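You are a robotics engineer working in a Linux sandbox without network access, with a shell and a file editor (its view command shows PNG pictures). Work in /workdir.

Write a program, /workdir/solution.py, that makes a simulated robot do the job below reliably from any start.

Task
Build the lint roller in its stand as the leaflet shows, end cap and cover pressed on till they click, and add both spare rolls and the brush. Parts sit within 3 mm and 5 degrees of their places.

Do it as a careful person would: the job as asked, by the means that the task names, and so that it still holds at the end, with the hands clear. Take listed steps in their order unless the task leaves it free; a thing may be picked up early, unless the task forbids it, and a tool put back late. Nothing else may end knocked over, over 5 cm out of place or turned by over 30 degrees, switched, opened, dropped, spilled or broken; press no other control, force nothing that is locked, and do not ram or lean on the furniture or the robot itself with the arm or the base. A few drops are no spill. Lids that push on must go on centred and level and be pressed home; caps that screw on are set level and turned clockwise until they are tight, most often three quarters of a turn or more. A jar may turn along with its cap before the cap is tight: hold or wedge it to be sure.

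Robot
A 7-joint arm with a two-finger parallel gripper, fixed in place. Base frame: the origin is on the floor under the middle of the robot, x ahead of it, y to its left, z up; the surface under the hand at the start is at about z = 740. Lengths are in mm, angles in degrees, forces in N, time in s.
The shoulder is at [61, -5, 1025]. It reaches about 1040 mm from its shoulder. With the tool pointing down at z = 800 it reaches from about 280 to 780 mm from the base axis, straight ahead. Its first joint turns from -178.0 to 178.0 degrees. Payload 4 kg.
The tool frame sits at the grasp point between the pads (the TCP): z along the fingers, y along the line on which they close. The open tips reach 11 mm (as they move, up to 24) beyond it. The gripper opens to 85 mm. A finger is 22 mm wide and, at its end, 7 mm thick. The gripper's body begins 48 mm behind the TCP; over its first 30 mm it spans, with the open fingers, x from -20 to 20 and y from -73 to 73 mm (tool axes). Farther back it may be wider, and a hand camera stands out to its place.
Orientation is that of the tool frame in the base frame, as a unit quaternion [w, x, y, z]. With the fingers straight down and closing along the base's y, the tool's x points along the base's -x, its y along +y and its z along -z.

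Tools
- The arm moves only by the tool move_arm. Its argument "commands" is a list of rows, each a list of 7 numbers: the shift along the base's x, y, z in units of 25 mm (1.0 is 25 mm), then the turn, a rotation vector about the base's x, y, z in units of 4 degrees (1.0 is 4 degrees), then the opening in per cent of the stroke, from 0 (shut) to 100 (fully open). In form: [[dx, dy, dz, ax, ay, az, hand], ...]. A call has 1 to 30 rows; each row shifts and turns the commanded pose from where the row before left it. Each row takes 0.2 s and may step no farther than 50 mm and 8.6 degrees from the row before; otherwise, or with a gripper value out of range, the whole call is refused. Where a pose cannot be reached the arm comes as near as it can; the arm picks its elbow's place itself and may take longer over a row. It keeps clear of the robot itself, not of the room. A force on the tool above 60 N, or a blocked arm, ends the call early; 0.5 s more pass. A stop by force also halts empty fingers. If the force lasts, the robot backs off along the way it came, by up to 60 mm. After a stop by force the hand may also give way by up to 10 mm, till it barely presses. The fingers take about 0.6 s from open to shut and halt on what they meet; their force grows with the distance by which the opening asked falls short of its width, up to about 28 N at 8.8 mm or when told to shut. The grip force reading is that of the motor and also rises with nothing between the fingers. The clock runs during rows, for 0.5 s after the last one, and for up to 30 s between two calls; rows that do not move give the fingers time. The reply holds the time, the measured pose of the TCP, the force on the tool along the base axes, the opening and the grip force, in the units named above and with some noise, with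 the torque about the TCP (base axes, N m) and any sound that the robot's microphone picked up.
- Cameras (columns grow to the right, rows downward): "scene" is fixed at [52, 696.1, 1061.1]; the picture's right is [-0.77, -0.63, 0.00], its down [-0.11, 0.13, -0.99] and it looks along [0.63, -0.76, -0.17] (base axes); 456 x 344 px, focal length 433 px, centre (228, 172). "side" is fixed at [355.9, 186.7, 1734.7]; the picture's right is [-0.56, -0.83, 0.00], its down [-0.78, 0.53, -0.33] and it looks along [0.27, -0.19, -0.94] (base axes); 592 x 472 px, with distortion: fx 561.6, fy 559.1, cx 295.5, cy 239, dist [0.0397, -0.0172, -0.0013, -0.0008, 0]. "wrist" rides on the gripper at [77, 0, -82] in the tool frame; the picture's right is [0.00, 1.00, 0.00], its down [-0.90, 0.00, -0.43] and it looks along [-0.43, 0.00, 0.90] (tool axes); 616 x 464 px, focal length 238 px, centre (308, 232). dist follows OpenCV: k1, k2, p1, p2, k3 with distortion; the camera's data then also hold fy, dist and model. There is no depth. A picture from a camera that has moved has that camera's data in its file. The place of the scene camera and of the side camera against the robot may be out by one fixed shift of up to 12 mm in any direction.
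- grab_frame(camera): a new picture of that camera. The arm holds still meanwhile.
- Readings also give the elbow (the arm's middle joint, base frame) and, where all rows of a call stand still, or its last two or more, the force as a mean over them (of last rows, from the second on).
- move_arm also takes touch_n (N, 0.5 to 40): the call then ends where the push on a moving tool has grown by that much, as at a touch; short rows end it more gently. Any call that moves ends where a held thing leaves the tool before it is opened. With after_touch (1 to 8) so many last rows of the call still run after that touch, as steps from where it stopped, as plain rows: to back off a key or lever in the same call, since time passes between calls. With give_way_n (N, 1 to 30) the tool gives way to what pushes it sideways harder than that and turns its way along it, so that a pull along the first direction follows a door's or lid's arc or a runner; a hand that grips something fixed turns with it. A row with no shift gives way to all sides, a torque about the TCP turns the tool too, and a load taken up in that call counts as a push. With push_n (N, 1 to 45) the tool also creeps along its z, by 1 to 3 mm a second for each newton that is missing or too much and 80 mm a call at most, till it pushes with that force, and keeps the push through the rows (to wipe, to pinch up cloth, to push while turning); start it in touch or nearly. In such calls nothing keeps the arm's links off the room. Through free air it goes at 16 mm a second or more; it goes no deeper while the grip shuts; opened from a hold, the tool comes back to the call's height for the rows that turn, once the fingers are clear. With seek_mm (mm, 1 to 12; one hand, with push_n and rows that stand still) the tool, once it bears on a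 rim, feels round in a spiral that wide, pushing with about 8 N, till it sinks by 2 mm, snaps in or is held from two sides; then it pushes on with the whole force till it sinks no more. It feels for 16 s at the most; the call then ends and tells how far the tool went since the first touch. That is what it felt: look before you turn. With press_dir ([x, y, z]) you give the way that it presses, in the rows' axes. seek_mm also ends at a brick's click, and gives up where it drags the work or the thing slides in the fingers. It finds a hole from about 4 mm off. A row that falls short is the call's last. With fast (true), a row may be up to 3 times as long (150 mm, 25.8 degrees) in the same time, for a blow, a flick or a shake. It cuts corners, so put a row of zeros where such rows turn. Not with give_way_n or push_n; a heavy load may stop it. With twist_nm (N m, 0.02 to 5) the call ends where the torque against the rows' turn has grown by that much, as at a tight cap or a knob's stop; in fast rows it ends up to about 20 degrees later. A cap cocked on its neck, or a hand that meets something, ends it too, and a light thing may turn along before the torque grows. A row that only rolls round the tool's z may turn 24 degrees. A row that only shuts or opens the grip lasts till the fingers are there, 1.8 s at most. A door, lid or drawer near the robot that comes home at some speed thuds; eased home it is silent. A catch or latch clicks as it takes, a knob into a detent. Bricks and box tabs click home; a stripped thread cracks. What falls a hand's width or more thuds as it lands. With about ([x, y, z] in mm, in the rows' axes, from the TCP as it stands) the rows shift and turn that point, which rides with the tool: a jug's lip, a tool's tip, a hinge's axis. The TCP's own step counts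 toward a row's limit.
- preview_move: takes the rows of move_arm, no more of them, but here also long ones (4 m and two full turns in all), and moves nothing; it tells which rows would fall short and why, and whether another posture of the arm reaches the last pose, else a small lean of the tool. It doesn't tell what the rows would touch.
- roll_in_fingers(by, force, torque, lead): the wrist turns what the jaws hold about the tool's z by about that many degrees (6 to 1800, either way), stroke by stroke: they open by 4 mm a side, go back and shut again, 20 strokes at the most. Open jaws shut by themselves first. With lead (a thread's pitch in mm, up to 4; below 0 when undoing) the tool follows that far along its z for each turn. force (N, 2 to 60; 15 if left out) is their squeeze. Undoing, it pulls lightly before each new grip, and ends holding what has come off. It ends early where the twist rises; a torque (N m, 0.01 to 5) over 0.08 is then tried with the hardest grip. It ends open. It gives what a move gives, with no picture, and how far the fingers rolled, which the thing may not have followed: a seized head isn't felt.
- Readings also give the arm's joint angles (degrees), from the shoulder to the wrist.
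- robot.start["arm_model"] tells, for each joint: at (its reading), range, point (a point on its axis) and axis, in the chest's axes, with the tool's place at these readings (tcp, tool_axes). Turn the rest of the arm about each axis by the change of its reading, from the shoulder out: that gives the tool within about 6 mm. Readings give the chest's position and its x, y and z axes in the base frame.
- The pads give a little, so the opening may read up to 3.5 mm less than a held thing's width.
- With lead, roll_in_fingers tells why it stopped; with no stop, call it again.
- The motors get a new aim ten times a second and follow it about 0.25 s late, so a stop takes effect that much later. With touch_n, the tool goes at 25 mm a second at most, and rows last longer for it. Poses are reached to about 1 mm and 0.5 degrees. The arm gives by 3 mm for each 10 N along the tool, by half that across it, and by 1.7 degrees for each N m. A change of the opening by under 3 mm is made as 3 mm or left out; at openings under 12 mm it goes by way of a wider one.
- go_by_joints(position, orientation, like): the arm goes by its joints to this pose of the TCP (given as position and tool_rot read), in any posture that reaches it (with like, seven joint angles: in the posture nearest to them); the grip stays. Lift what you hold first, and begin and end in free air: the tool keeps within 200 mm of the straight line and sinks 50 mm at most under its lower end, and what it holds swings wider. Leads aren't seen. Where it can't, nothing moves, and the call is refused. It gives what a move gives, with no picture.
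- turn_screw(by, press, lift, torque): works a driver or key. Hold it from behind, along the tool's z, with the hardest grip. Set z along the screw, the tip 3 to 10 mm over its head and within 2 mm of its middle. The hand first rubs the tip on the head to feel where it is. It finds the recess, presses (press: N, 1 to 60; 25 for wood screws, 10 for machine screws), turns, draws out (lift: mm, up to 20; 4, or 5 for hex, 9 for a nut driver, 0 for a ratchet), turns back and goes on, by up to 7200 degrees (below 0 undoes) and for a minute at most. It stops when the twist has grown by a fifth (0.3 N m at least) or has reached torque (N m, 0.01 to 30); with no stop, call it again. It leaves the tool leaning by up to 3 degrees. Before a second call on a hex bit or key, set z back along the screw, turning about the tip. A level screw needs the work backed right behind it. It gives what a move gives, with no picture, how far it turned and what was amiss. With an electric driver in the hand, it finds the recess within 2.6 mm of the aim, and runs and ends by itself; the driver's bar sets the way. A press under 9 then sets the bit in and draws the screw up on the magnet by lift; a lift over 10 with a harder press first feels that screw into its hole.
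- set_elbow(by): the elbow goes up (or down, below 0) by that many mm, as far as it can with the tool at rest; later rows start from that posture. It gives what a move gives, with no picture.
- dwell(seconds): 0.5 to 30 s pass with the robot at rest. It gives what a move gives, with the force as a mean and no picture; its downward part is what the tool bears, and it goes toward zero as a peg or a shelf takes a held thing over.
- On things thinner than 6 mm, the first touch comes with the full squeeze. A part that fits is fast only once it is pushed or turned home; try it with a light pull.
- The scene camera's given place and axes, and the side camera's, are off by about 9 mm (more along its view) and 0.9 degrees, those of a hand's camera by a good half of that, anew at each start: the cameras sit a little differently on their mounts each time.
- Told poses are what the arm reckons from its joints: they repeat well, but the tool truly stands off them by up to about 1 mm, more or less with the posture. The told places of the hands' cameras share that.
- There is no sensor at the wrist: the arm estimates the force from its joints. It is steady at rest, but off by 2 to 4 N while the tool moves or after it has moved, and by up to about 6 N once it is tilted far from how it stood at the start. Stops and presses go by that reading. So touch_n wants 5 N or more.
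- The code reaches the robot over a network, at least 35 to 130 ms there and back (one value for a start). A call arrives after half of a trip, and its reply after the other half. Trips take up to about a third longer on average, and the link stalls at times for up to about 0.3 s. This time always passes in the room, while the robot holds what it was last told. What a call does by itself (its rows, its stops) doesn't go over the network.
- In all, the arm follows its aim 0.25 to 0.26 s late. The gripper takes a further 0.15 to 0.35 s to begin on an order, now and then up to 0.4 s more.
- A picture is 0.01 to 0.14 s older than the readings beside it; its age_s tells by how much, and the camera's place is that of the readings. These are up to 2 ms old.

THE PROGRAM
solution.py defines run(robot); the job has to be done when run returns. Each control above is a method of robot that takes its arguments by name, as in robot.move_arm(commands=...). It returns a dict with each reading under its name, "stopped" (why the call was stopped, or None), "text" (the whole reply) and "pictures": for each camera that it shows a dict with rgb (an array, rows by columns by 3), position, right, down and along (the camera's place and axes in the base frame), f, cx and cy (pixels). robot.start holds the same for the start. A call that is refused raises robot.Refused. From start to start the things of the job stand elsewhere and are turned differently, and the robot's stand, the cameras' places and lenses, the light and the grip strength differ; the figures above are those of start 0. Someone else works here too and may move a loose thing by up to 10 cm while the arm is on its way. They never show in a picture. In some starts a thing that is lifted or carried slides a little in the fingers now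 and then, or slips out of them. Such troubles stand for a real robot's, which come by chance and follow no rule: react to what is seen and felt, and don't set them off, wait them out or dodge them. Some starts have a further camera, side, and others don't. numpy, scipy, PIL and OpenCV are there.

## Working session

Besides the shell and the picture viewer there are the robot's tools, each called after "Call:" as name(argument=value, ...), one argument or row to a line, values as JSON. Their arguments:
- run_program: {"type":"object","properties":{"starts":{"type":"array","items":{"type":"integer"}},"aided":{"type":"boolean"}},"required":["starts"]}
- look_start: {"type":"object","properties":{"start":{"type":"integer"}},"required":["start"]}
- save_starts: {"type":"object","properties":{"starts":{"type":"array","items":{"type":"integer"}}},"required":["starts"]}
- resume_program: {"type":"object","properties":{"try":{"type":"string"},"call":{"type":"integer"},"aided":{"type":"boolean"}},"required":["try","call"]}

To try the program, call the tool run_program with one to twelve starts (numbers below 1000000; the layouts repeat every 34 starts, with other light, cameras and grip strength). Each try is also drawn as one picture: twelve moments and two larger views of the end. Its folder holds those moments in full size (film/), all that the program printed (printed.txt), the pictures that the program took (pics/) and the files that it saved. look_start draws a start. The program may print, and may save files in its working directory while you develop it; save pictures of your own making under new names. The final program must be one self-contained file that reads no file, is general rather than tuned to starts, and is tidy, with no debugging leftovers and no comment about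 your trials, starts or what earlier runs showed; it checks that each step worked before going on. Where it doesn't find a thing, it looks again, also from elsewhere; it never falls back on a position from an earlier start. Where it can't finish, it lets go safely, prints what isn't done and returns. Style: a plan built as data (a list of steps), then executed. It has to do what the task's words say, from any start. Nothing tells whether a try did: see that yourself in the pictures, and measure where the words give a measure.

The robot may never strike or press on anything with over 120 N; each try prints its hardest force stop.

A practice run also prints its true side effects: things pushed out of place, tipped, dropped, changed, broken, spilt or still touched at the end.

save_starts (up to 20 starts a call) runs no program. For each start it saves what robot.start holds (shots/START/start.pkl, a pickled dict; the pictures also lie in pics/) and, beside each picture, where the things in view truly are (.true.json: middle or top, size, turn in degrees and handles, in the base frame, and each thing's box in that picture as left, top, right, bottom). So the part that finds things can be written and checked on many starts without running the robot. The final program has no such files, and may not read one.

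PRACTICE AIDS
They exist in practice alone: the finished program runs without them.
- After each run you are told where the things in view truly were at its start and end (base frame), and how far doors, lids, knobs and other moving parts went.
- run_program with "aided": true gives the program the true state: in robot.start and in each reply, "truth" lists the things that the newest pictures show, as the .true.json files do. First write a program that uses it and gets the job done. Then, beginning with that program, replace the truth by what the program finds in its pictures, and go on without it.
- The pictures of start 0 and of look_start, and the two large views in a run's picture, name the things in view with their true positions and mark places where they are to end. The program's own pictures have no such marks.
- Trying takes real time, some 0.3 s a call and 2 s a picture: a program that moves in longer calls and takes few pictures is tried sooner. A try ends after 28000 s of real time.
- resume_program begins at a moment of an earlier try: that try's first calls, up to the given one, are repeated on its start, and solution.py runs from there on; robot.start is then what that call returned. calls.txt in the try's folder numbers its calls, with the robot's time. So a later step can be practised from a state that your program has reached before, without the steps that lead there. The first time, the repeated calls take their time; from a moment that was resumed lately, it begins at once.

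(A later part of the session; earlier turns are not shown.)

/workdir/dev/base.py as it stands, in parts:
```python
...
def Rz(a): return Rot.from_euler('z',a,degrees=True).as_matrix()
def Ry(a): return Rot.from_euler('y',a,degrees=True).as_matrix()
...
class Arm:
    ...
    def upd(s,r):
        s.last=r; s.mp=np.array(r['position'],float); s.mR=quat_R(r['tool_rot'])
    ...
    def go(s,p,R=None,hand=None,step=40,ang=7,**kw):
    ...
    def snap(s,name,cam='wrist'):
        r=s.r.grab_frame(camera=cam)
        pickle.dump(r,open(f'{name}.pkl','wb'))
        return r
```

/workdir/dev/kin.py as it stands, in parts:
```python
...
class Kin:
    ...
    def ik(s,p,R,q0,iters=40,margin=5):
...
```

```bash
cd /workdir; cat >> dev/base.py <<'E'
CAM=np.array([77.,0,-82])
OUT=np.diag([1.,-1,-1])
def R_quat(R):
    x,y,z,w=Rot.from_matrix(R).as_quat(); return [float(w),float(x),float(y),float(z)]
def toolR(az,tilt,roll=0):
    return Rz(az)@Ry(-tilt)@OUT@Rz(roll)
def campose(target,dist,R,up=0.15):
    al=R@np.array([-0.431,0,0.902]); dn=R@np.array([-.902,0,-.431])
    v=al-up*dn; v/=np.linalg.norm(v)
    return np.array(target,float)-v*dist-R@CAM
def best_q(k,p,R):
    az=np.degrees(np.arctan2(p[1],p[0]-60))
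    seeds=np.array([[az+e,30,e*1.0,80,0,60,j7] for j7 in (-120,0,120) for e in (-40,0,40)],float)
    q,err=k.ik(np.tile(p,(len(seeds),1)),np.tile(R,(len(seeds),1,1)),seeds)
    cost=err*100+np.abs(q[:,2])+np.abs(q[:,6])*.2+np.abs(q[:,4])*.2
    i=np.argmin(cost); return q[i],err[i]
def jgo(a,k,p,R):
    q,err=best_q(k,np.array(p,float),R)
    if err>1: print('unreachable',p,err); return None
    t0=a.last['clock']
    try: r=a.r.go_by_joints(position=[float(v) for v in p],orientation=R_quat(R),like=[float(v) for v in q])
    except a.r.Refused as e: print('refused',e); return None
    a.upd(r); a.p=np.array(p,float); a.R=R
    print('jgo',np.round(p,1),'->',r['position'],'rot %.2f'%np.degrees(Rot.from_matrix(a.mR@R.T).magnitude()),np.round(q).tolist(),r['joint angles'],'dt %.1f'%(r['clock']-t0),r['stopped'])
    return r
E
cat dev/kin.py dev/base.py > solution.py; cat >> solution.py <<'E'
def run(robot):
    a=Arm(robot); k=Kin(robot.start)
    a.snap('f100')
    for h in (80,60,40,20,0):
        a.go(a.p,hand=h); a.go(a.p,hand=h); a.snap(f'f{h}')
    a.go(a.p,hand=100)
    a.go([500,0,1120])
    r=jgo(a,k,[560,0,1120],toolR(0,25)); print(r['text'])
    a.snap('sv0')
    print(robot.preview_move(commands=[[4,0,0,0,0,0,100],[0,0,-8,0,0,0,100],[20,0,0,0,0,0,100]]))
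    print(robot.preview_move(commands=[[0,0,0,0,0,20,100],[0,0,0,0,0,20,100],[0,0,0,0,0,20,100]]))
    jgo(a,k,[600,250,1080],toolR(0,25)); a.snap('sv1')
    jgo(a,k,[600,-200,1080],toolR(0,25)); a.snap('sv2')
    for name,t,d,az,tilt,roll in [
        ('st0',[650,40,780],230,0,25,0),('st1',[650,130,780],160,0,20,0),('st2',[650,-50,780],160,0,20,0),('st3',[650,40,780],240,0,0,90),('st4',[650,40,780],240,0,0,-90),('st5',[650,40,780],240,0,0,0),
        ('st6',[650,40,770],240,0,65,0),
        ('br0',[544,-84,820],160,0,20,0),('br1',[544,-84,810],200,-34,65,0),('br2',[544,-84,810],200,56,65,0),
        ('sp0',[547,79,810],160,0,20,0),('sp1',[547,60,790],200,0,65,0),
        ('cv0',[595,330,767],200,0,25,0),('cv1',[595,330,767],200,0,60,0),('cv2',[595,330,767],210,70,50,0),('cv3',[595,330,767],210,0,0,90),('cv4',[595,330,767],210,0,0,-90),
        ('ha0',[714,358,870],200,20,25,0),('ha1',[714,358,830],240,20,80,0),('ha2',[714,358,850],200,30,65,0),
        ('cap0',[752,133,750],200,0,45,0)]:
        R=toolR(az,tilt,roll); p=campose(t,d,R)
        a.go([a.p[0],a.p[1],1020])
        if jgo(a,k,[p[0],p[1],1020],R) is None: continue
        r=a.go(p,R); print('    ',r['joint angles'],np.round(best_q(k,p,R)[0]))
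        a.snap(name)
    a.go([a.p[0],a.p[1],1060])
    c=robot.start['pictures']['scene']; P=c['position']+c['along']*420
    az=np.degrees(np.arctan2(c['along'][1],c['along'][0]))
    for i,roll in enumerate((0,90,-90)):
        jgo(a,k,P+[0,0,-90],toolR(az,0,roll)); a.snap(f'gr{i}','scene')
        a.go(a.p,hand=0); a.go(a.p,hand=0); a.snap(f'gc{i}','scene'); a.go(a.p,hand=100)
E
python3 - <<'E'
exec(open('/workdir/solution.py').read())
st=pickle.load(open('/workdir/shots/9/start.pkl','rb')); k=Kin(st)
for name,t,d,az,tilt,roll in [
        ('st0',[650,40,780],230,0,25,0),('st1',[650,130,780],160,0,20,0),('st2',[650,-50,780],160,0,20,0),('st3',[650,40,780],240,0,0,90),('st4',[650,40,780],240,0,0,-90),('st5',[650,40,780],240,0,0,0),
        ('st6',[650,40,770],240,0,65,0),
        ('br0',[544,-84,820],160,0,20,0),('br1',[544,-84,810],200,-34,65,0),('br2',[544,-84,810],200,56,65,0),
        ('sp0',[547,79,810],160,0,20,0),('sp1',[547,60,790],200,0,65,0),
        ('cv0',[595,330,767],200,0,25,0),('cv1',[595,330,767],200,0,60,0),('cv2',[595,330,767],210,70,50,0),('cv3',[595,330,767],210,0,0,90),('cv4',[595,330,767],210,0,0,-90),
        ('ha0',[714,358,870],200,20,25,0),('ha1',[714,358,830],240,20,80,0),('ha2',[714,358,850],200,30,65,0),
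        ('cap0',[752,133,750],200,0,45,0)]:
    R=toolR(az,tilt,roll); p=campose(t,d,R); q,e=best_q(k,p,R); print(name,np.round(p),np.round(q),round(e,1))
c=st['pictures']['scene']; print(c['position']+c['along']*420)
E
```

```text
st0 [583.  40. 901.] [  8.  25.   3. 111.   3.  19.  -8.] 0.0
st1 [597. 130. 836.] [ 18.  36.   2. 104.  12.  22. -27.] 0.0
st2 [597. -50. 836.] [ -9.  34.  -4. 107.  -1.  19.   7.] 0.0
st3 [650.  47. 928.] [  2.  44.  -5.  63.   4.  73. -97.] 0.0
st4 [650.  33. 928.] [ 7. 44.  8. 64. -6. 73. 91.] 0.0
st5 [643.  40. 928.] [ 4. 43.  1. 65. -1. 72. -3.] 0.0
st6 [513.  40. 826.] [ -28.   89.  -56.  140.   -8. -112.   56.] 87.5
br0 [491. -84. 876.] [-19.  21.  -5. 123. -10.  18.  23.] 0.0
br1 [455. -24. 839.] [   8.   70.  -42.  140.  -71. -112.  -12.] 58.2
br2 [ 484. -173.  839.] [-67.  59. -16.  98. -50.  67. 149.] 0.0
sp0 [494.  79. 866.] [ 16.  22.   4. 123.  11.  16. -23.] 0.0
sp1 [440.  60. 819.] [   8.   83.  -27.  140.  154.  112. -170.] 122.9
cv0 [532. 330. 858.] [ 46.  37.   4.  98.  31.  30. -68.] 0.0
cv1 [491. 330. 806.] [ 71.  54.  10. 121. -66. -50.   1.] 0.0
cv2 [560. 235. 831.] [ -9.  47. -16. 112.  94. -35. -30.] 0.0
cv3 [595. 346. 886.] [  33.   53.    1.   53.   -1.   74. -122.] 0.0
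cv4 [595. 314. 886.] [ 25.  51. -11.  58.   9.  72.  54.] 0.0
ha0 [655. 336. 961.] [ 32.  38.   1.  73.   5.  44. -15.] 0.0
ha1 [576. 308. 849.] [ 38.  64.  -5. 129. -20. -94.  -1.] 0.0
ha2 [621. 305. 879.] [ 24.  46.  -4. 124.   2. -54.   3.] 0.0
cap0 [662. 133. 814.] [ 30.  45.  15. 115. -14. -22.  -8.] 0.0
[ 324.07   355.406 1053.83 ]
```

Call:
run_program(
  starts=[9],
  aided=true,
)

```text
start 9: the program ran to its end; ended at 233 s after 120 calls; force stops 0; side effects: none; picture: runs/005_start9/film.png
truly, at the start (base frame, mm): roller stand middle [650.0, 40.0, 767.0], turned -90.0 degrees; roller handle middle [714.0, 358.0, 825.0], turned 11.0 degrees; spool middle [547.0, 79.0, 781.0], turned -20.0 degrees; sticky roll middle [557.0, 0.0, 780.0], turned 50.0 degrees; sticky roll middle [568.0, -168.0, 780.0], turned -80.0 degrees; sticky roll middle [681.0, -253.0, 780.0], turned -92.0 degrees; clothes brush middle [544.0, -84.0, 795.0], turned 56.0 degrees; end cap middle [752.0, 133.0, 748.0], turned 93.0 degrees; roller cover middle [595.0, 330.0, 767.0], turned 90.0 degrees; handle block middle [690.0, 250.0, 755.0], turned -90.0 degrees; leaflet middle [892.0, 40.0, 873.0], turned -91.0 degrees
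truly, at the end (base frame, mm): roller stand middle [650.0, 40.0, 767.0], turned -90.0 degrees; roller handle middle [714.0, 358.0, 825.0], turned 11.0 degrees; spool middle [547.0, 79.0, 781.0], turned -20.0 degrees; sticky roll middle [557.0, 0.0, 780.0], turned 50.0 degrees; sticky roll middle [568.0, -168.0, 780.0], turned -80.0 degrees; sticky roll middle [681.0, -253.0, 780.0], turned -92.0 degrees; clothes brush middle [544.0, -84.0, 795.0], turned 56.0 degrees; end cap middle [752.0, 133.0, 748.0], turned 93.0 degrees; roller cover middle [595.0, 330.0, 767.0], turned 90.0 degrees; sock peg middle [527.0, 503.0, 779.0], turned -90.0 degrees; sock peg middle [527.0, 555.0, 779.0], turned -90.0 degrees; sock peg middle [583.0, 503.0, 779.0], turned -90.0 degrees; peg block middle [555.0, 555.0, 758.0], turned -90.0 degrees; sock peg middle [527.0, 607.0, 779.0], turned -90.0 degrees; sock peg middle [583.0, 555.0, 779.0], turned -90.0 degrees; sock peg middle [583.0, 607.0, 779.0], turned -90.0 degrees
-> [576.0, 307.8, 848.9] rot err 0.17 F [-1.2, -0.8, -2.0] op 85.1 None []
     [43.5, 64.3, 2.7, 129.1, -21.7, -91.7, -7.3] [ 38.  64.  -5. 129. -20. -94.  -1.]
go [ 576.4  307.9 1020. ] -> [575.4, 307.9, 1020.2] rot err 0.13 F [-1.2, -1.2, -1.8] op 85.1 None []
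jgo [ 621.5  304.6 1020. ] -> [621.6, 304.4, 1020.3] rot 0.13 [25.0, 25.0, -3.0, 120.0, 3.0, -30.0, -1.0] [25.1, 24.8, -2.7, 119.7, 3.2, -29.5, -0.7] dt 2.6 None
go [621.5 304.6 879.4] -> [621.5, 304.9, 880.0] rot err 0.19 F [-1.2, -0.7, -3.2] op 85.1 None []
     [25.9, 45.7, -1.8, 123.8, 2.3, -54.5, 1.1] [ 24.  46.  -4. 124.   2. -54.   3.]
go [ 621.5  304.6 1020. ] -> [621.1, 305.0, 1019.2] rot err 0.13 F [-0.1, -0.8, -2.3] op 85.1 None []
jgo [ 661.7  133.  1020. ] -> [661.5, 132.7, 1019.2] rot 0.23 [24.0, 20.0, 7.0, 105.0, 43.0, 16.0, -56.0] [25.3, 20.4, 8.6, 104.9, 41.1, 15.0, -54.6] dt 3.5 None
go [661.7 133.  814.2] -> [661.7, 133.4, 813.9] rot err 0.12 F [-0.5, 1.2, -2.2] op 85.1 None []
     [50.3, 53.1, 47.1, 116.1, 33.4, -26.3, -67.8] [ 30.  45.  15. 115. -14. -22.  -8.]
go [ 661.7  133.  1060. ] -> [662.1, 132.4, 1059.1] rot err 0.12 F [-0.8, 1.0, -2.1] op 85.1 None []
jgo [324.1 355.4 963.8] -> [324.2, 355.5, 963.6] rot 0.08 [50.0, 23.0, -5.0, 94.0, 2.0, 64.0, -104.0] [50.0, 22.7, -4.5, 93.8, 2.0, 63.5, -103.9] dt 4.3 None
go [324.1 355.4 963.8] -> [324.2, 355.5, 963.6] rot err 0.08 F [-0.7, -0.4, -1.3] op 0.0 None []
go [324.1 355.4 963.8] -> [324.2, 355.5, 963.6] rot err 0.08 F [-0.8, -0.3, -1.4] op 0.0 None []
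go [324.1 355.4 963.8] -> [324.2, 355.5, 963.6] rot err 0.08 F [-0.7, -0.3, -1.4] op 85.1 None []
jgo [324.1 355.4 963.8] -> [324.6, 355.0, 964.3] rot 0.21 [52.0, 23.0, -2.0, 94.0, 1.0, 64.0, 167.0] [48.2, 22.8, -6.9, 93.7, 3.0, 63.6, 164.9] dt 14.2 None
go [324.1 355.4 963.8] -> [324.6, 355.1, 964.4] rot err 0.14 F [-0.4, 0.2, -0.5] op 0.0 None []
go [324.1 355.4 963.8] -> [324.6, 355.1, 964.4] rot err 0.14 F [-0.4, 0.3, -0.4] op 0.0 None []
go [324.1 355.4 963.8] -> [324.6, 355.1, 964.4] rot err 0.14 F [-0.5, 0.3, -0.5] op 85.1 None []
jgo [324.1 355.4 963.8] -> [323.9, 355.4, 964.2] rot 0.31 [55.0, 22.0, 3.0, 94.0, -1.0, 64.0, -11.0] [54.5, 22.5, 2.0, 93.9, -1.1, 63.7, -10.9] dt 9.7 None
go [324.1 355.4 963.8] -> [323.9, 355.4, 964.2] rot err 0.31 F [-0.2, 0.1, -1.4] op 0.0 None []
go [324.1 355.4 963.8] -> [323.9, 355.4, 964.2] rot err 0.31 F [-0.2, 0.2, -1.4] op 0.0 None []
go [324.1 355.4 963.8] -> [323.9, 355.4, 964.2] rot err 0.31 F [-0.2, 0.2, -1.4] op 85.1 None []
```

```bash
cd /workdir; d=$(ls -d runs/* | tail -1); echo $d; sed -n '12,200p' $d/printed.txt | cut -c1-420 | grep -v "^go .* 1020\.\?\]" 
```

```text
runs/005_start9
go [ 500    0 1120] -> [500.1, 0.8, 1120.6] rot err 0.16 F [-0.4, 0.6, -1.0] op 85.1 None []
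jgo [ 560    0 1120] -> [560.1, -0.2, 1120.4] rot 0.24 [-1.0, 8.0, -0.0, 90.0, -0.0, 57.0, 0.0] [-1.6, 7.9, -1.7, 89.6, 0.4, 57.5, -0.4] dt 8.2 None
clock: 20.9
position: [560.1, -0.2, 1120.4]
tool_rot: [0.0, 0.976, -0.002, 0.217]
wrist_force: [-1.4, 1.0, -0.8]
moment: [-0.11, -0.35, -0.23]
opening: 85.1
grip_force: 0.0
joint angles: [-1.6, 7.9, -1.7, 89.6, 0.4, 57.5, -0.4]
elbow: [117.0, -6.9, 1442.1]
chest position: [0.0, 0.1, 1024.8]
chest axes: [[1.0, 0.0, 0.0], [0.0, 1.0, 0.0], [0.0, 0.0, 1.0]]
{'stopped': None, 'text': 'would fall short: row 3 (row 3: joint 4 at its end (1 is at the shoulder); short by 254.0 mm and 0.0 degrees; no clear posture reaches the last pose from here)', 'would fall short': 'row 3 (row 3: joint 4 at its end (1 is at the shoulder); short by 254.0 mm and 0.0 degrees; no clear posture reaches the last pose from here)', 'truth': [{'name': 'roller stand', 'centre': [650.0, 40.0, 767.0],
{'stopped': None, 'text': 'would fall short: row 2, 3 (row 2: joint 6 at its end (1 is at the shoulder); short by 2.0 mm and 29.0 degrees; another posture of the arm reaches the last pose)', 'would fall short': 'row 2, 3 (row 2: joint 6 at its end (1 is at the shoulder); short by 2.0 mm and 29.0 degrees; another posture of the arm reaches the last pose)', 'truth': [{'name': 'roller stand', 'centre': [650.0, 40.0, 767
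jgo [ 600  250 1080] -> [600.4, 250.5, 1079.7] rot 0.29 [34.0, 24.0, 5.0, 76.0, 12.0, 60.0, -34.0] [33.2, 23.8, 3.2, 75.2, 12.7, 60.0, -34.7] dt 2.7 None
jgo [ 600 -200 1080] -> [599.8, -200.0, 1079.3] rot 0.13 [-26.0, 20.0, -0.0, 80.0, -13.0, 57.0, 31.0] [-25.3, 20.3, 1.5, 80.6, -13.9, 57.1, 32.0] dt 4.1 None
jgo [ 582.9   40.  1020. ] -> [582.8, 40.3, 1020.1] rot 0.33 [7.0, 15.0, 2.0, 100.0, 3.0, 40.0, -7.0] [8.1, 15.0, 3.1, 99.5, 2.2, 41.0, -6.7] dt 2.8 None
go [582.9  40.  900.9] -> [583.1, 39.8, 900.5] rot err 0.12 F [-0.5, 0.0, -1.2] op 85.1 None []
     [8.2, 24.6, 3.5, 111.4, 2.7, 19.2, -7.9] [  8.  25.   3. 111.   3.  19.  -8.]
go [ 582.9   40.  1020. ] -> [582.4, 40.2, 1020.2] rot err 0.12 F [-1.7, -0.2, -0.8] op 85.1 None []
jgo [ 597.3  130.  1020. ] -> [596.4, 130.7, 1019.5] rot 0.27 [17.0, 21.0, 1.0, 88.0, 7.0, 51.0, -20.0] [18.8, 21.4, 2.8, 88.4, 6.0, 51.1, -19.4] dt 1.4 None
go [597.3 130.  836.4] -> [597.0, 130.3, 836.9] rot err 0.18 F [-0.4, -0.1, 0.3] op 85.1 None []
     [19.7, 35.7, 4.6, 103.7, 7.4, 21.7, -22.7] [ 18.  36.   2. 104.  12.  22. -27.]
go [ 597.3  130.  1020. ] -> [597.0, 129.9, 1020.2] rot err 0.25 F [-0.6, 1.1, -2.2] op 85.1 None []
jgo [ 597.3  -50.  1020. ] -> [597.3, -50.5, 1020.2] rot 0.18 [-9.0, 20.0, -3.0, 91.0, -2.0, 49.0, 7.0] [-8.6, 19.6, -2.3, 91.0, -2.0, 49.7, 7.7] dt 2.1 None
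go [597.3 -50.  836.4] -> [598.2, -50.0, 836.5] rot err 0.24 F [-0.6, 0.4, -1.1] op 85.1 None []
     [-8.7, 34.5, -2.8, 106.5, -2.3, 19.2, 8.9] [ -9.  34.  -4. 107.  -1.  19.   7.]
go [ 597.3  -50.  1020. ] -> [596.4, -50.0, 1020.3] rot err 0.14 F [-0.8, 0.7, -2.0] op 85.1 None []
jgo [ 650.    46.8 1020. ] -> [650.1, 47.0, 1019.5] rot 0.20 [2.0, 42.0, -6.0, 51.0, 4.0, 88.0, -96.0] [2.6, 41.4, -4.6, 51.0, 3.1, 87.6, -96.3] dt 5.9 None
go [650.   46.8 927.5] -> [650.5, 46.8, 927.8] rot err 0.20 F [0.2, -0.1, -1.2] op 85.1 None []
     [2.6, 43.9, -3.9, 63.1, 2.9, 72.9, -96.4] [  2.  44.  -5.  63.   4.  73. -97.]
go [ 650.    46.8 1020. ] -> [649.7, 47.1, 1020.8] rot err 0.30 F [-0.6, 0.0, -0.7] op 85.1 None []
jgo [ 650.    33.2 1020. ] -> [649.3, 33.3, 1020.1] rot 0.14 [7.0, 41.0, 9.0, 51.0, -6.0, 88.0, 90.0] [5.9, 41.0, 6.6, 51.4, -4.3, 87.8, 89.3] dt 10.1 None
go [650.   33.2 927.5] -> [650.0, 33.5, 927.5] rot err 0.11 F [-1.2, 0.7, -0.2] op 85.1 None []
     [5.8, 43.6, 5.6, 63.5, -3.9, 73.1, 89.4] [ 7. 44.  8. 64. -6. 73. 91.]
go [ 650.    33.2 1020. ] -> [650.1, 32.4, 1020.8] rot err 0.11 F [-0.5, 0.0, -1.2] op 85.1 None []
jgo [ 643.2   40.  1020. ] -> [643.6, 40.3, 1020.0] rot 0.32 [4.0, 40.0, 2.0, 53.0, -1.0, 87.0, -3.0] [4.9, 40.1, 2.8, 53.1, -2.0, 86.9, -2.4] dt 5.4 None
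go [643.2  40.  927.5] -> [643.1, 39.9, 927.8] rot err 0.50 F [-0.1, 0.6, -0.5] op 85.1 None []
     [4.9, 42.7, 2.5, 65.1, -2.0, 72.2, -2.1] [ 4. 43.  1. 65. -1. 72. -3.]
go [ 643.2   40.  1020. ] -> [643.0, 39.8, 1019.9] rot err 0.32 F [-0.5, 0.4, -1.9] op 85.1 None []
unreachable [np.float64(513.4460101722317), np.float64(40.0), 1020] 79.31089124846629
go [ 643.2   40.  1020. ] -> [643.0, 40.0, 1019.9] rot err 0.34 F [-0.6, 0.3, -1.2] op 85.1 None []
jgo [ 491.3  -84.  1020. ] -> [491.4, -83.8, 1020.0] rot 0.27 [-19.0, 7.0, -5.0, 108.0, -6.0, 46.0, 18.0] [-14.7, 7.0, -0.1, 107.8, -6.7, 46.1, 18.7] dt 3.2 None
go [491.3 -84.  876.4] -> [491.7, -83.9, 876.6] rot err 0.27 F [-0.7, 0.4, -0.6] op 85.1 None []
     [-19.4, 20.8, -6.1, 122.3, -8.2, 17.8, 21.7] [-19.  21.  -5. 123. -10.  18.  23.]
go [ 491.3  -84.  1020. ] -> [491.4, -84.1, 1020.8] rot err 0.27 F [-1.1, 0.3, -2.1] op 85.1 None []
unreachable [np.float64(455.43193793585596), np.float64(-24.260087817506196), 1020] 25.732026508047547
go [ 491.3  -84.  1020. ] -> [491.4, -84.2, 1020.4] rot err 0.27 F [-1.1, 0.3, -2.1] op 85.1 None []
jgo [ 484.3 -172.6 1020. ] -> [484.2, -172.2, 1020.0] rot 0.06 [-64.0, 38.0, -12.0, 95.0, -52.0, 84.0, 133.0] [-64.7, 37.7, -12.6, 95.1, -52.1, 83.2, 133.1] dt 6.6 None
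go [ 484.3 -172.6  839.4] -> [484.4, -172.8, 839.3] rot err 0.28 F [-0.5, -0.4, -1.8] op 85.1 None []
     [-64.0, 58.0, -11.3, 97.6, -52.9, 69.8, 151.7] [-67.  59. -16.  98. -50.  67. 149.]
go [ 484.3 -172.6 1020. ] -> [483.9, -172.3, 1020.5] rot err 0.07 F [-0.8, -2.1, -2.0] op 85.1 None []
jgo [ 494.3   79.  1020. ] -> [494.4, 78.8, 1019.9] rot 0.19 [16.0, 7.0, 3.0, 108.0, 6.0, 46.0, -16.0] [11.9, 7.3, -1.4, 107.4, 6.4, 46.2, -16.9] dt 8.3 None
go [494.3  79.  866.4] -> [494.9, 79.1, 866.3] rot err 0.19 F [-1.5, 0.1, -1.6] op 85.1 None []
     [17.3, 22.0, 5.2, 122.9, 8.5, 15.9, -20.6] [ 16.  22.   4. 123.  11.  16. -23.]
go [ 494.3   79.  1020. ] -> [493.3, 79.0, 1020.0] rot err 0.25 F [0.1, 0.5, -2.3] op 85.1 None []
unreachable [np.float64(440.16761387402164), np.float64(60.0), 1020] 174.3410382541069
go [ 494.3   79.  1020. ] -> [493.8, 78.9, 1019.7] rot err 0.19 F [0.1, 0.4, -2.1] op 85.1 None []
jgo [ 532.1  330.  1020. ] -> [531.9, 330.1, 1019.9] rot 0.13 [54.0, 25.0, 16.0, 85.0, 12.0, 52.0, -47.0] [53.7, 25.2, 14.8, 84.9, 12.7, 52.1, -47.6] dt 2.5 None
go [532.1 330.  858.2] -> [532.2, 330.6, 858.4] rot err 0.21 F [-0.8, 1.1, -0.6] op 85.1 None []
     [55.0, 37.4, 16.9, 98.7, 14.7, 27.1, -55.3] [ 46.  37.   4.  98.  31.  30. -68.]
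go [ 532.1  330.  1020. ] -> [531.9, 329.6, 1020.3] rot err 0.27 F [-1.3, -0.8, -2.7] op 85.1 None []
jgo [ 491.1  330.  1020. ] -> [490.9, 329.5, 1020.3] rot 0.10 [68.0, 23.0, 6.0, 117.0, 86.0, 48.0, -131.0] [67.1, 22.6, 4.7, 116.6, 86.6, 49.0, -130.8] dt 5.0 None
go [491.1 330.  805.6] -> [491.0, 330.2, 805.6] rot err 0.11 F [-0.8, 0.7, -3.5] op 85.1 None []
     [65.3, 53.7, 2.4, 120.9, 113.4, 56.0, -175.2] [ 71.  54.  10. 121. -66. -50.   1.]
go [ 491.1  330.  1020. ] -> [490.6, 329.9, 1020.5] rot err 0.15 F [-1.0, 0.3, -2.8] op 85.1 None []
jgo [ 560.4  235.1 1020. ] -> [560.9, 234.8, 1019.5] rot 0.30 [3.0, 24.0, 2.0, 104.0, -65.0, 53.0, 111.0] [1.9, 24.0, 0.8, 103.5, -64.9, 52.7, 111.0] dt 12.9 None
go [560.4 235.1 831.4] -> [560.0, 234.8, 831.4] rot err 0.45 F [0.9, -1.9, -0.6] op 85.1 None []
     [-3.0, 45.9, -6.2, 111.9, -89.2, 41.8, 150.1] [ -9.  47. -16. 112.  94. -35. -30.]
go [ 560.4  235.1 1020. ] -> [560.7, 234.9, 1020.1] rot err 0.09 F [0.5, -1.0, -1.1] op 85.1 None []
jgo [ 595.   345.6 1020. ] -> [594.5, 345.6, 1019.8] rot 0.23 [33.0, 51.0, -1.0, 33.0, 1.0, 97.0, -123.0] [32.9, 50.3, 0.4, 33.3, -0.3, 96.4, -122.5] dt 12.4 None
go [595.  345.6 885.8] -> [595.5, 345.9, 887.1] rot err 0.23 F [-0.2, 0.9, -0.3] op 85.1 None []
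     [33.1, 52.5, 0.9, 53.1, -0.7, 74.2, -122.2] [  33.   53.    1.   53.   -1.   74. -122.]
go [ 595.   345.6 1020. ] -> [594.4, 345.1, 1020.6] rot err 0.30 F [0.5, -0.2, -1.1] op 85.1 None []
jgo [ 595.   314.4 1020. ] -> [594.9, 314.3, 1019.8] rot 0.16 [28.0, 47.0, -8.0, 40.0, 6.0, 93.0, 57.0] [27.5, 47.1, -8.6, 40.1, 6.3, 93.1, 56.8] dt 9.7 None
go [595.  314.4 885.8] -> [594.8, 314.8, 885.2] rot err 0.16 F [0.0, 0.3, -1.4] op 85.1 None []
     [26.6, 50.6, -8.8, 58.2, 7.1, 71.7, 55.4] [ 25.  51. -11.  58.   9.  72.  54.]
go [ 595.   314.4 1020. ] -> [594.6, 314.4, 1020.5] rot err 0.23 F [0.3, -0.1, -1.5] op 85.1 None []
jgo [ 654.9  336.5 1020. ] -> [654.9, 336.2, 1020.4] rot 0.22 [34.0, 36.0, 4.0, 66.0, 3.0, 54.0, -12.0] [34.0, 36.0, 4.8, 65.8, 2.1, 53.9, -11.5] dt 4.3 None
go [654.9 336.5 961.2] -> [655.8, 336.7, 961.2] rot err 0.22 F [-0.1, -0.5, -1.0] op 85.1 None []
     [34.1, 38.5, 4.8, 72.4, 2.4, 44.7, -12.2] [ 32.  38.   1.  73.   5.  44. -15.]
go [ 654.9  336.5 1020. ] -> [654.5, 336.0, 1020.1] rot err 0.23 F [0.2, 0.1, -2.7] op 85.1 None []
jgo [ 576.4  307.9 1020. ] -> [575.7, 308.2, 1019.7] rot 0.18 [43.0, 33.0, 2.0, 133.0, -22.0, -66.0, 4.0] [43.9, 33.0, 3.3, 132.8, -22.6, -66.2, 3.8] dt 6.8 None
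go [576.4 307.9 848.9] -> [576.0, 307.8, 848.9] rot err 0.17 F [-1.2, -0.8, -2.0] op 85.1 None []
     [43.5, 64.3, 2.7, 129.1, -21.7, -91.7, -7.3] [ 38.  64.  -5. 129. -20. -94.  -1.]
go [ 576.4  307.9 1020. ] -> [575.4, 307.9, 1020.2] rot err 0.13 F [-1.2, -1.2, -1.8] op 85.1 None []
jgo [ 621.5  304.6 1020. ] -> [621.6, 304.4, 1020.3] rot 0.13 [25.0, 25.0, -3.0, 120.0, 3.0, -30.0, -1.0] [25.1, 24.8, -2.7, 119.7, 3.2, -29.5, -0.7] dt 2.6 None
go [621.5 304.6 879.4] -> [621.5, 304.9, 880.0] rot err 0.19 F [-1.2, -0.7, -3.2] op 85.1 None []
     [25.9, 45.7, -1.8, 123.8, 2.3, -54.5, 1.1] [ 24.  46.  -4. 124.   2. -54.   3.]
go [ 621.5  304.6 1020. ] -> [621.1, 305.0, 1019.2] rot err 0.13 F [-0.1, -0.8, -2.3] op 85.1 None []
jgo [ 661.7  133.  1020. ] -> [661.5, 132.7, 1019.2] rot 0.23 [24.0, 20.0, 7.0, 105.0, 43.0, 16.0, -56.0] [25.3, 20.4, 8.6, 104.9, 41.1, 15.0, -54.6] dt 3.5 None
go [661.7 133.  814.2] -> [661.7, 133.4, 813.9] rot err 0.12 F [-0.5, 1.2, -2.2] op 85.1 None []
     [50.3, 53.1, 47.1, 116.1, 33.4, -26.3, -67.8] [ 30.  45.  15. 115. -14. -22.  -8.]
go [ 661.7  133.  1060. ] -> [662.1, 132.4, 1059.1] rot err 0.12 F [-0.8, 1.0, -2.1] op 85.1 None []
jgo [324.1 355.4 963.8] -> [324.2, 355.5, 963.6] rot 0.08 [50.0, 23.0, -5.0, 94.0, 2.0, 64.0, -104.0] [50.0, 22.7, -4.5, 93.8, 2.0, 63.5, -103.9] dt 4.3 None
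go [324.1 355.4 963.8] -> [324.2, 355.5, 963.6] rot err 0.08 F [-0.7, -0.4, -1.3] op 0.0 None []
go [324.1 355.4 963.8] -> [324.2, 355.5, 963.6] rot err 0.08 F [-0.8, -0.3, -1.4] op 0.0 None []
go [324.1 355.4 963.8] -> [324.2, 355.5, 963.6] rot err 0.08 F [-0.7, -0.3, -1.4] op 85.1 None []
jgo [324.1 355.4 963.8] -> [324.6, 355.0, 964.3] rot 0.21 [52.0, 23.0, -2.0, 94.0, 1.0, 64.0, 167.0] [48.2, 22.8, -6.9, 93.7, 3.0, 63.6, 164.9] dt 14.2 None
go [324.1 355.4 963.8] -> [324.6, 355.1, 964.4] rot err 0.14 F [-0.4, 0.2, -0.5] op 0.0 None []
go [324.1 355.4 963.8] -> [324.6, 355.1, 964.4] rot err 0.14 F [-0.4, 0.3, -0.4] op 0.0 None []
go [324.1 355.4 963.8] -> [324.6, 355.1, 964.4] rot err 0.14 F [-0.5, 0.3, -0.5] op 85.1 None []
jgo [324.1 355.4 963.8] -> [323.9, 355.4, 964.2] rot 0.31 [55.0, 22.0, 3.0, 94.0, -1.0, 64.0, -11.0] [54.5, 22.5, 2.0, 93.9, -1.1, 63.7, -10.9] dt 9.7 None
go [324.1 355.4 963.8] -> [323.9, 355.4, 964.2] rot err 0.31 F [-0.2, 0.1, -1.4] op 0.0 None []
go [324.1 355.4 963.8] -> [323.9, 355.4, 964.2] rot err 0.31 F [-0.2, 0.2, -1.4] op 0.0 None []
go [324.1 355.4 963.8] -> [323.9, 355.4, 964.2] rot err 0.31 F [-0.2, 0.2, -1.4] op 85.1 None []
```

```bash
cd /workdir; cat > dev/pk.py <<'E'
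import sys,pickle,numpy as np
from PIL import Image, ImageDraw
def pic(f):
    r=pickle.load(open(f,'rb')); return list(r['pictures'].values())[0]
def mont(ims,cols=3,out='/workdir/v.png',scale=1,names=None):
    ims=[Image.fromarray(np.asarray(i).astype(np.uint8)) for i in ims]
    w,h=int(max(i.width for i in ims)*scale),int(max(i.height for i in ims)*scale)
    W=Image.new('RGB',(w*cols,h*((len(ims)+cols-1)//cols)))
    for i,im in enumerate(ims):
        im=im.resize((int(im.width*scale),int(im.height*scale)),Image.LANCZOS)
        if names: ImageDraw.Draw(im).text((3,3),str(names[i]),fill=(255,255,0))
        W.paste(im,((i%cols)*w,(i//cols)*h))
    W.save(out)
if __name__=='__main__':
    d=sys.argv[3]; mont([pic(f'{d}/{n}.pkl')['rgb'] for n in sys.argv[4:]],int(sys.argv[1]),scale=float(sys.argv[2]),names=sys.argv[4:])
E
python3 dev/pk.py 3 1 runs/005_start9 cv0 cv1 cv2 cv3 cv4 ha0 ha1 ha2 br2; cp v.png v1.png;  python3 dev/pk.py 3 1.3 runs/005_start9 gr0 gr1 gr2 gc0 gc1 gc2
```

```text
(no output)
```

View /workdir/v1.png

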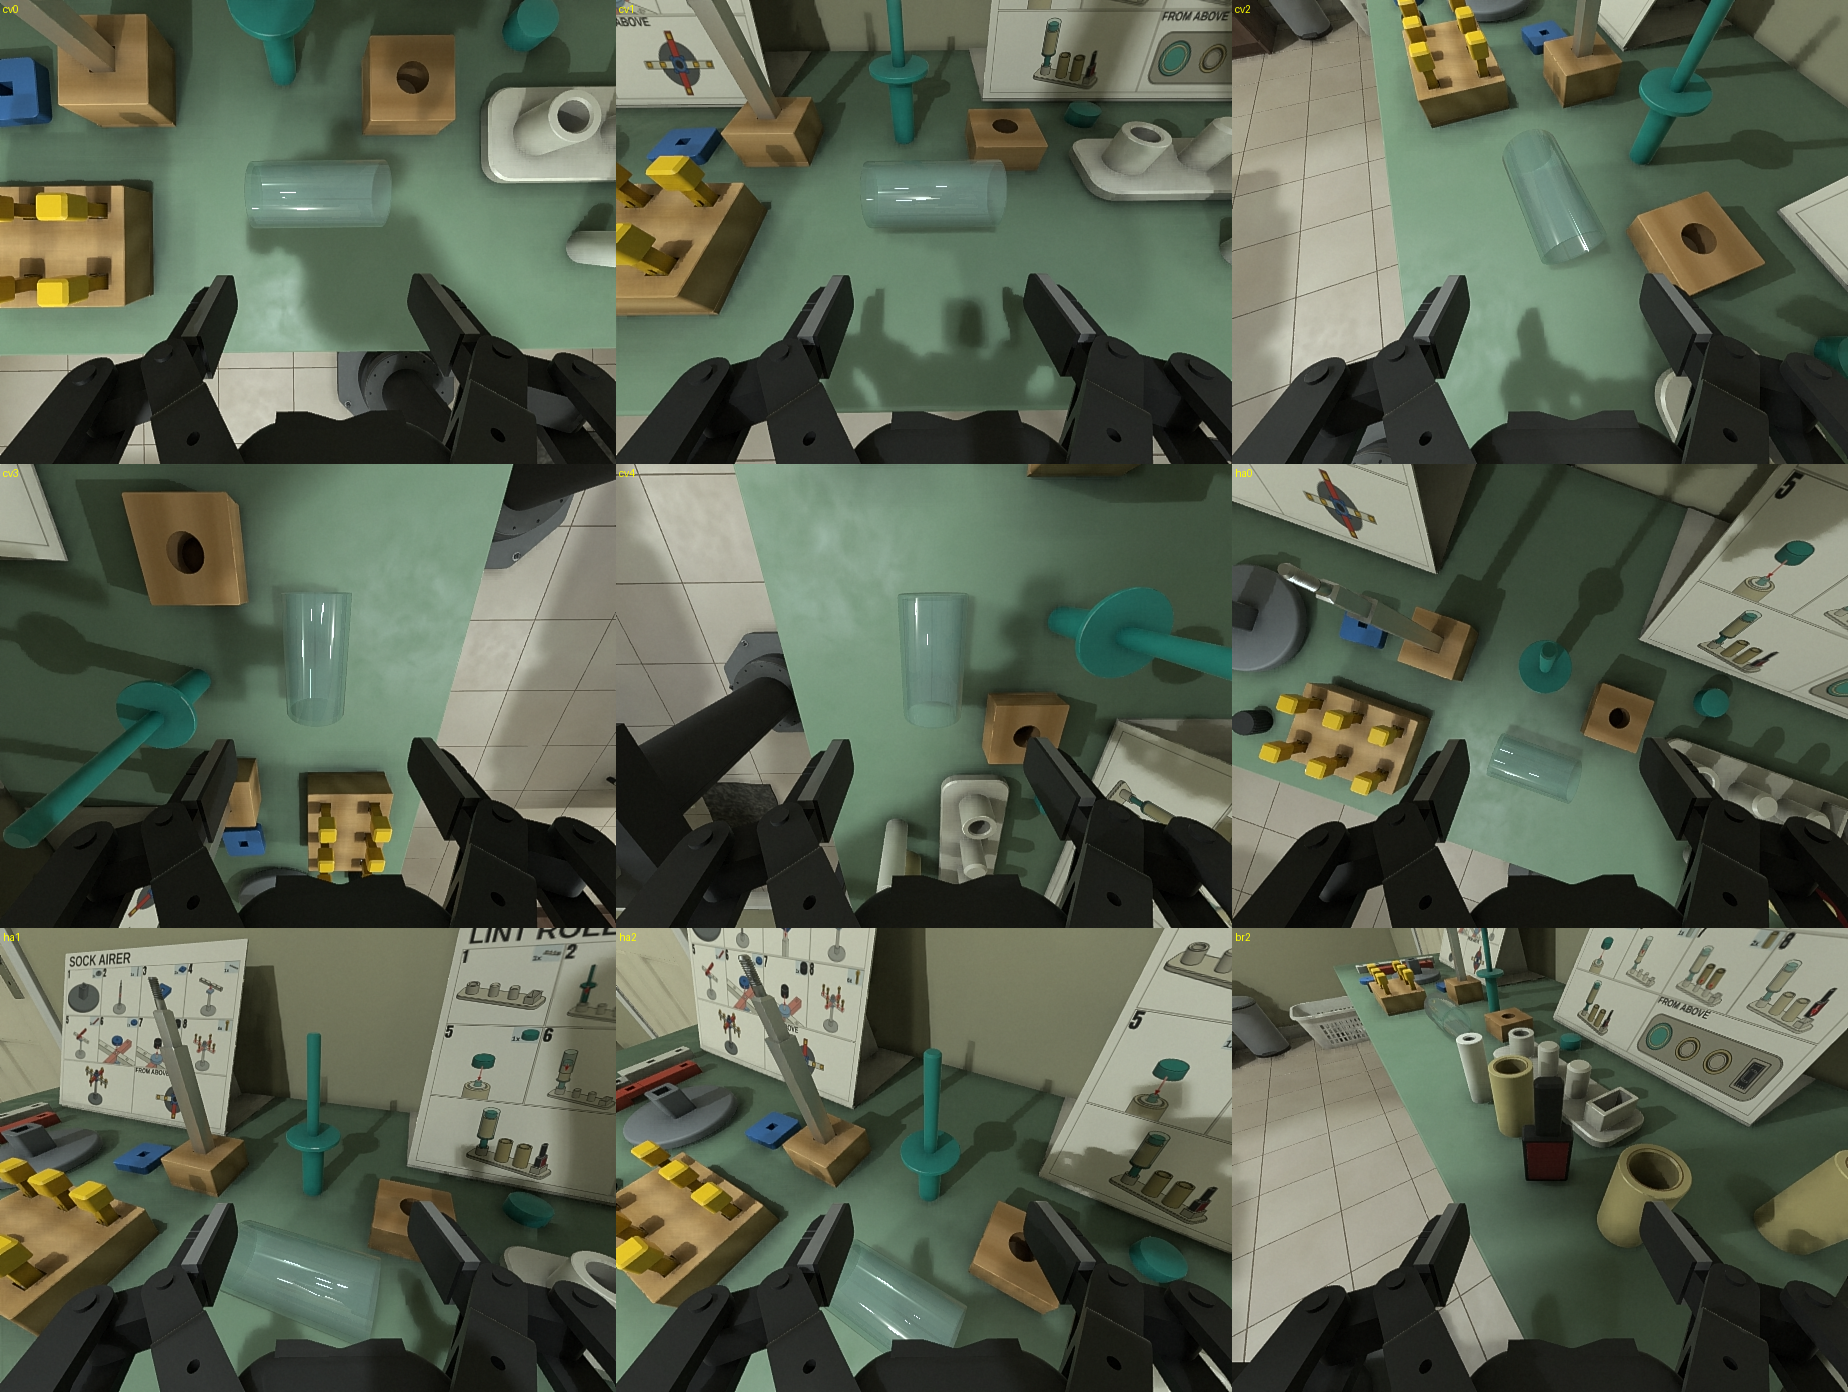

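View /workdir/v.png

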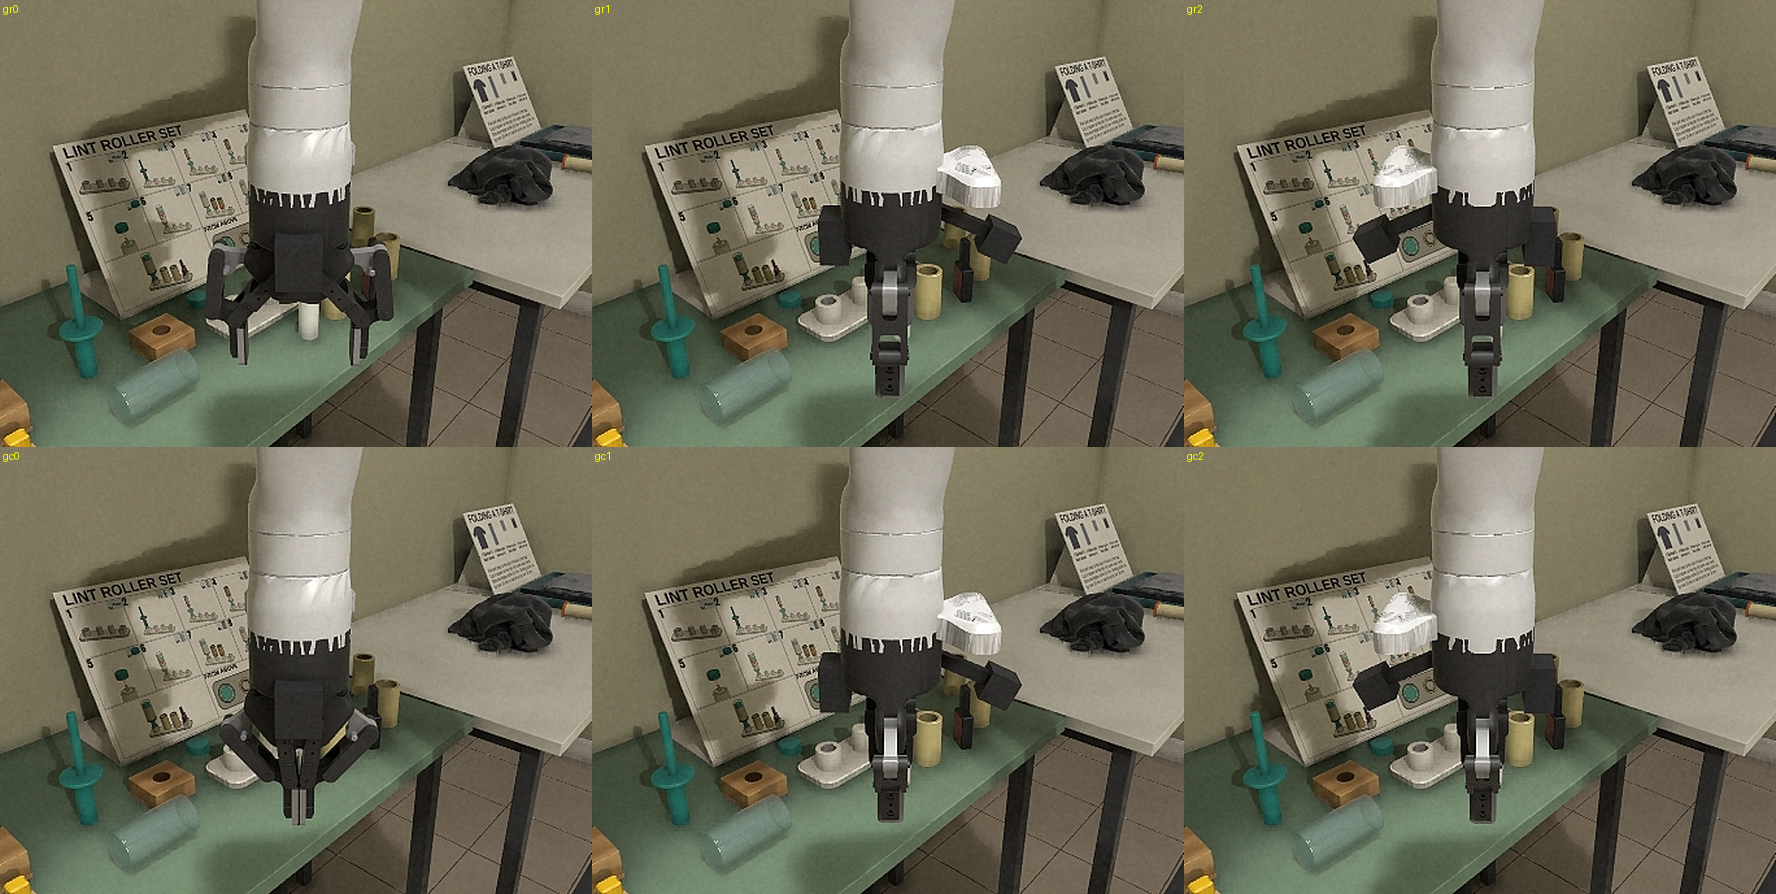

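```bash
cd /workdir; python3 - <<'E'
import sys; sys.path.insert(0,'dev')
from pk import *
d='runs/005_start9/'
ims=[]
for n,c in (('cv0',(318,195)),('cv1',(318,195)),('cv2',(318,195)),('cv3',(318,195)),('cv4',(318,195)),('ha0',(305,300))):
    im=pic(d+n+'.pkl')['rgb'][c[1]-80:c[1]+80,c[0]-80:c[0]+80].astype(float)
    lo,hi=np.percentile(im,[1,99.5]); ims.append(np.clip((im-lo)/(hi-lo)*255,0,255))
mont(ims,3,scale=3.5,out='v1.png')
ims=[pic(d+n+'.pkl')['rgb'][90:310,160:480] for n in ('st1','st2','br0','sp0')]
mont(ims,2,scale=2.6)
E
```

```text
(no output)
```

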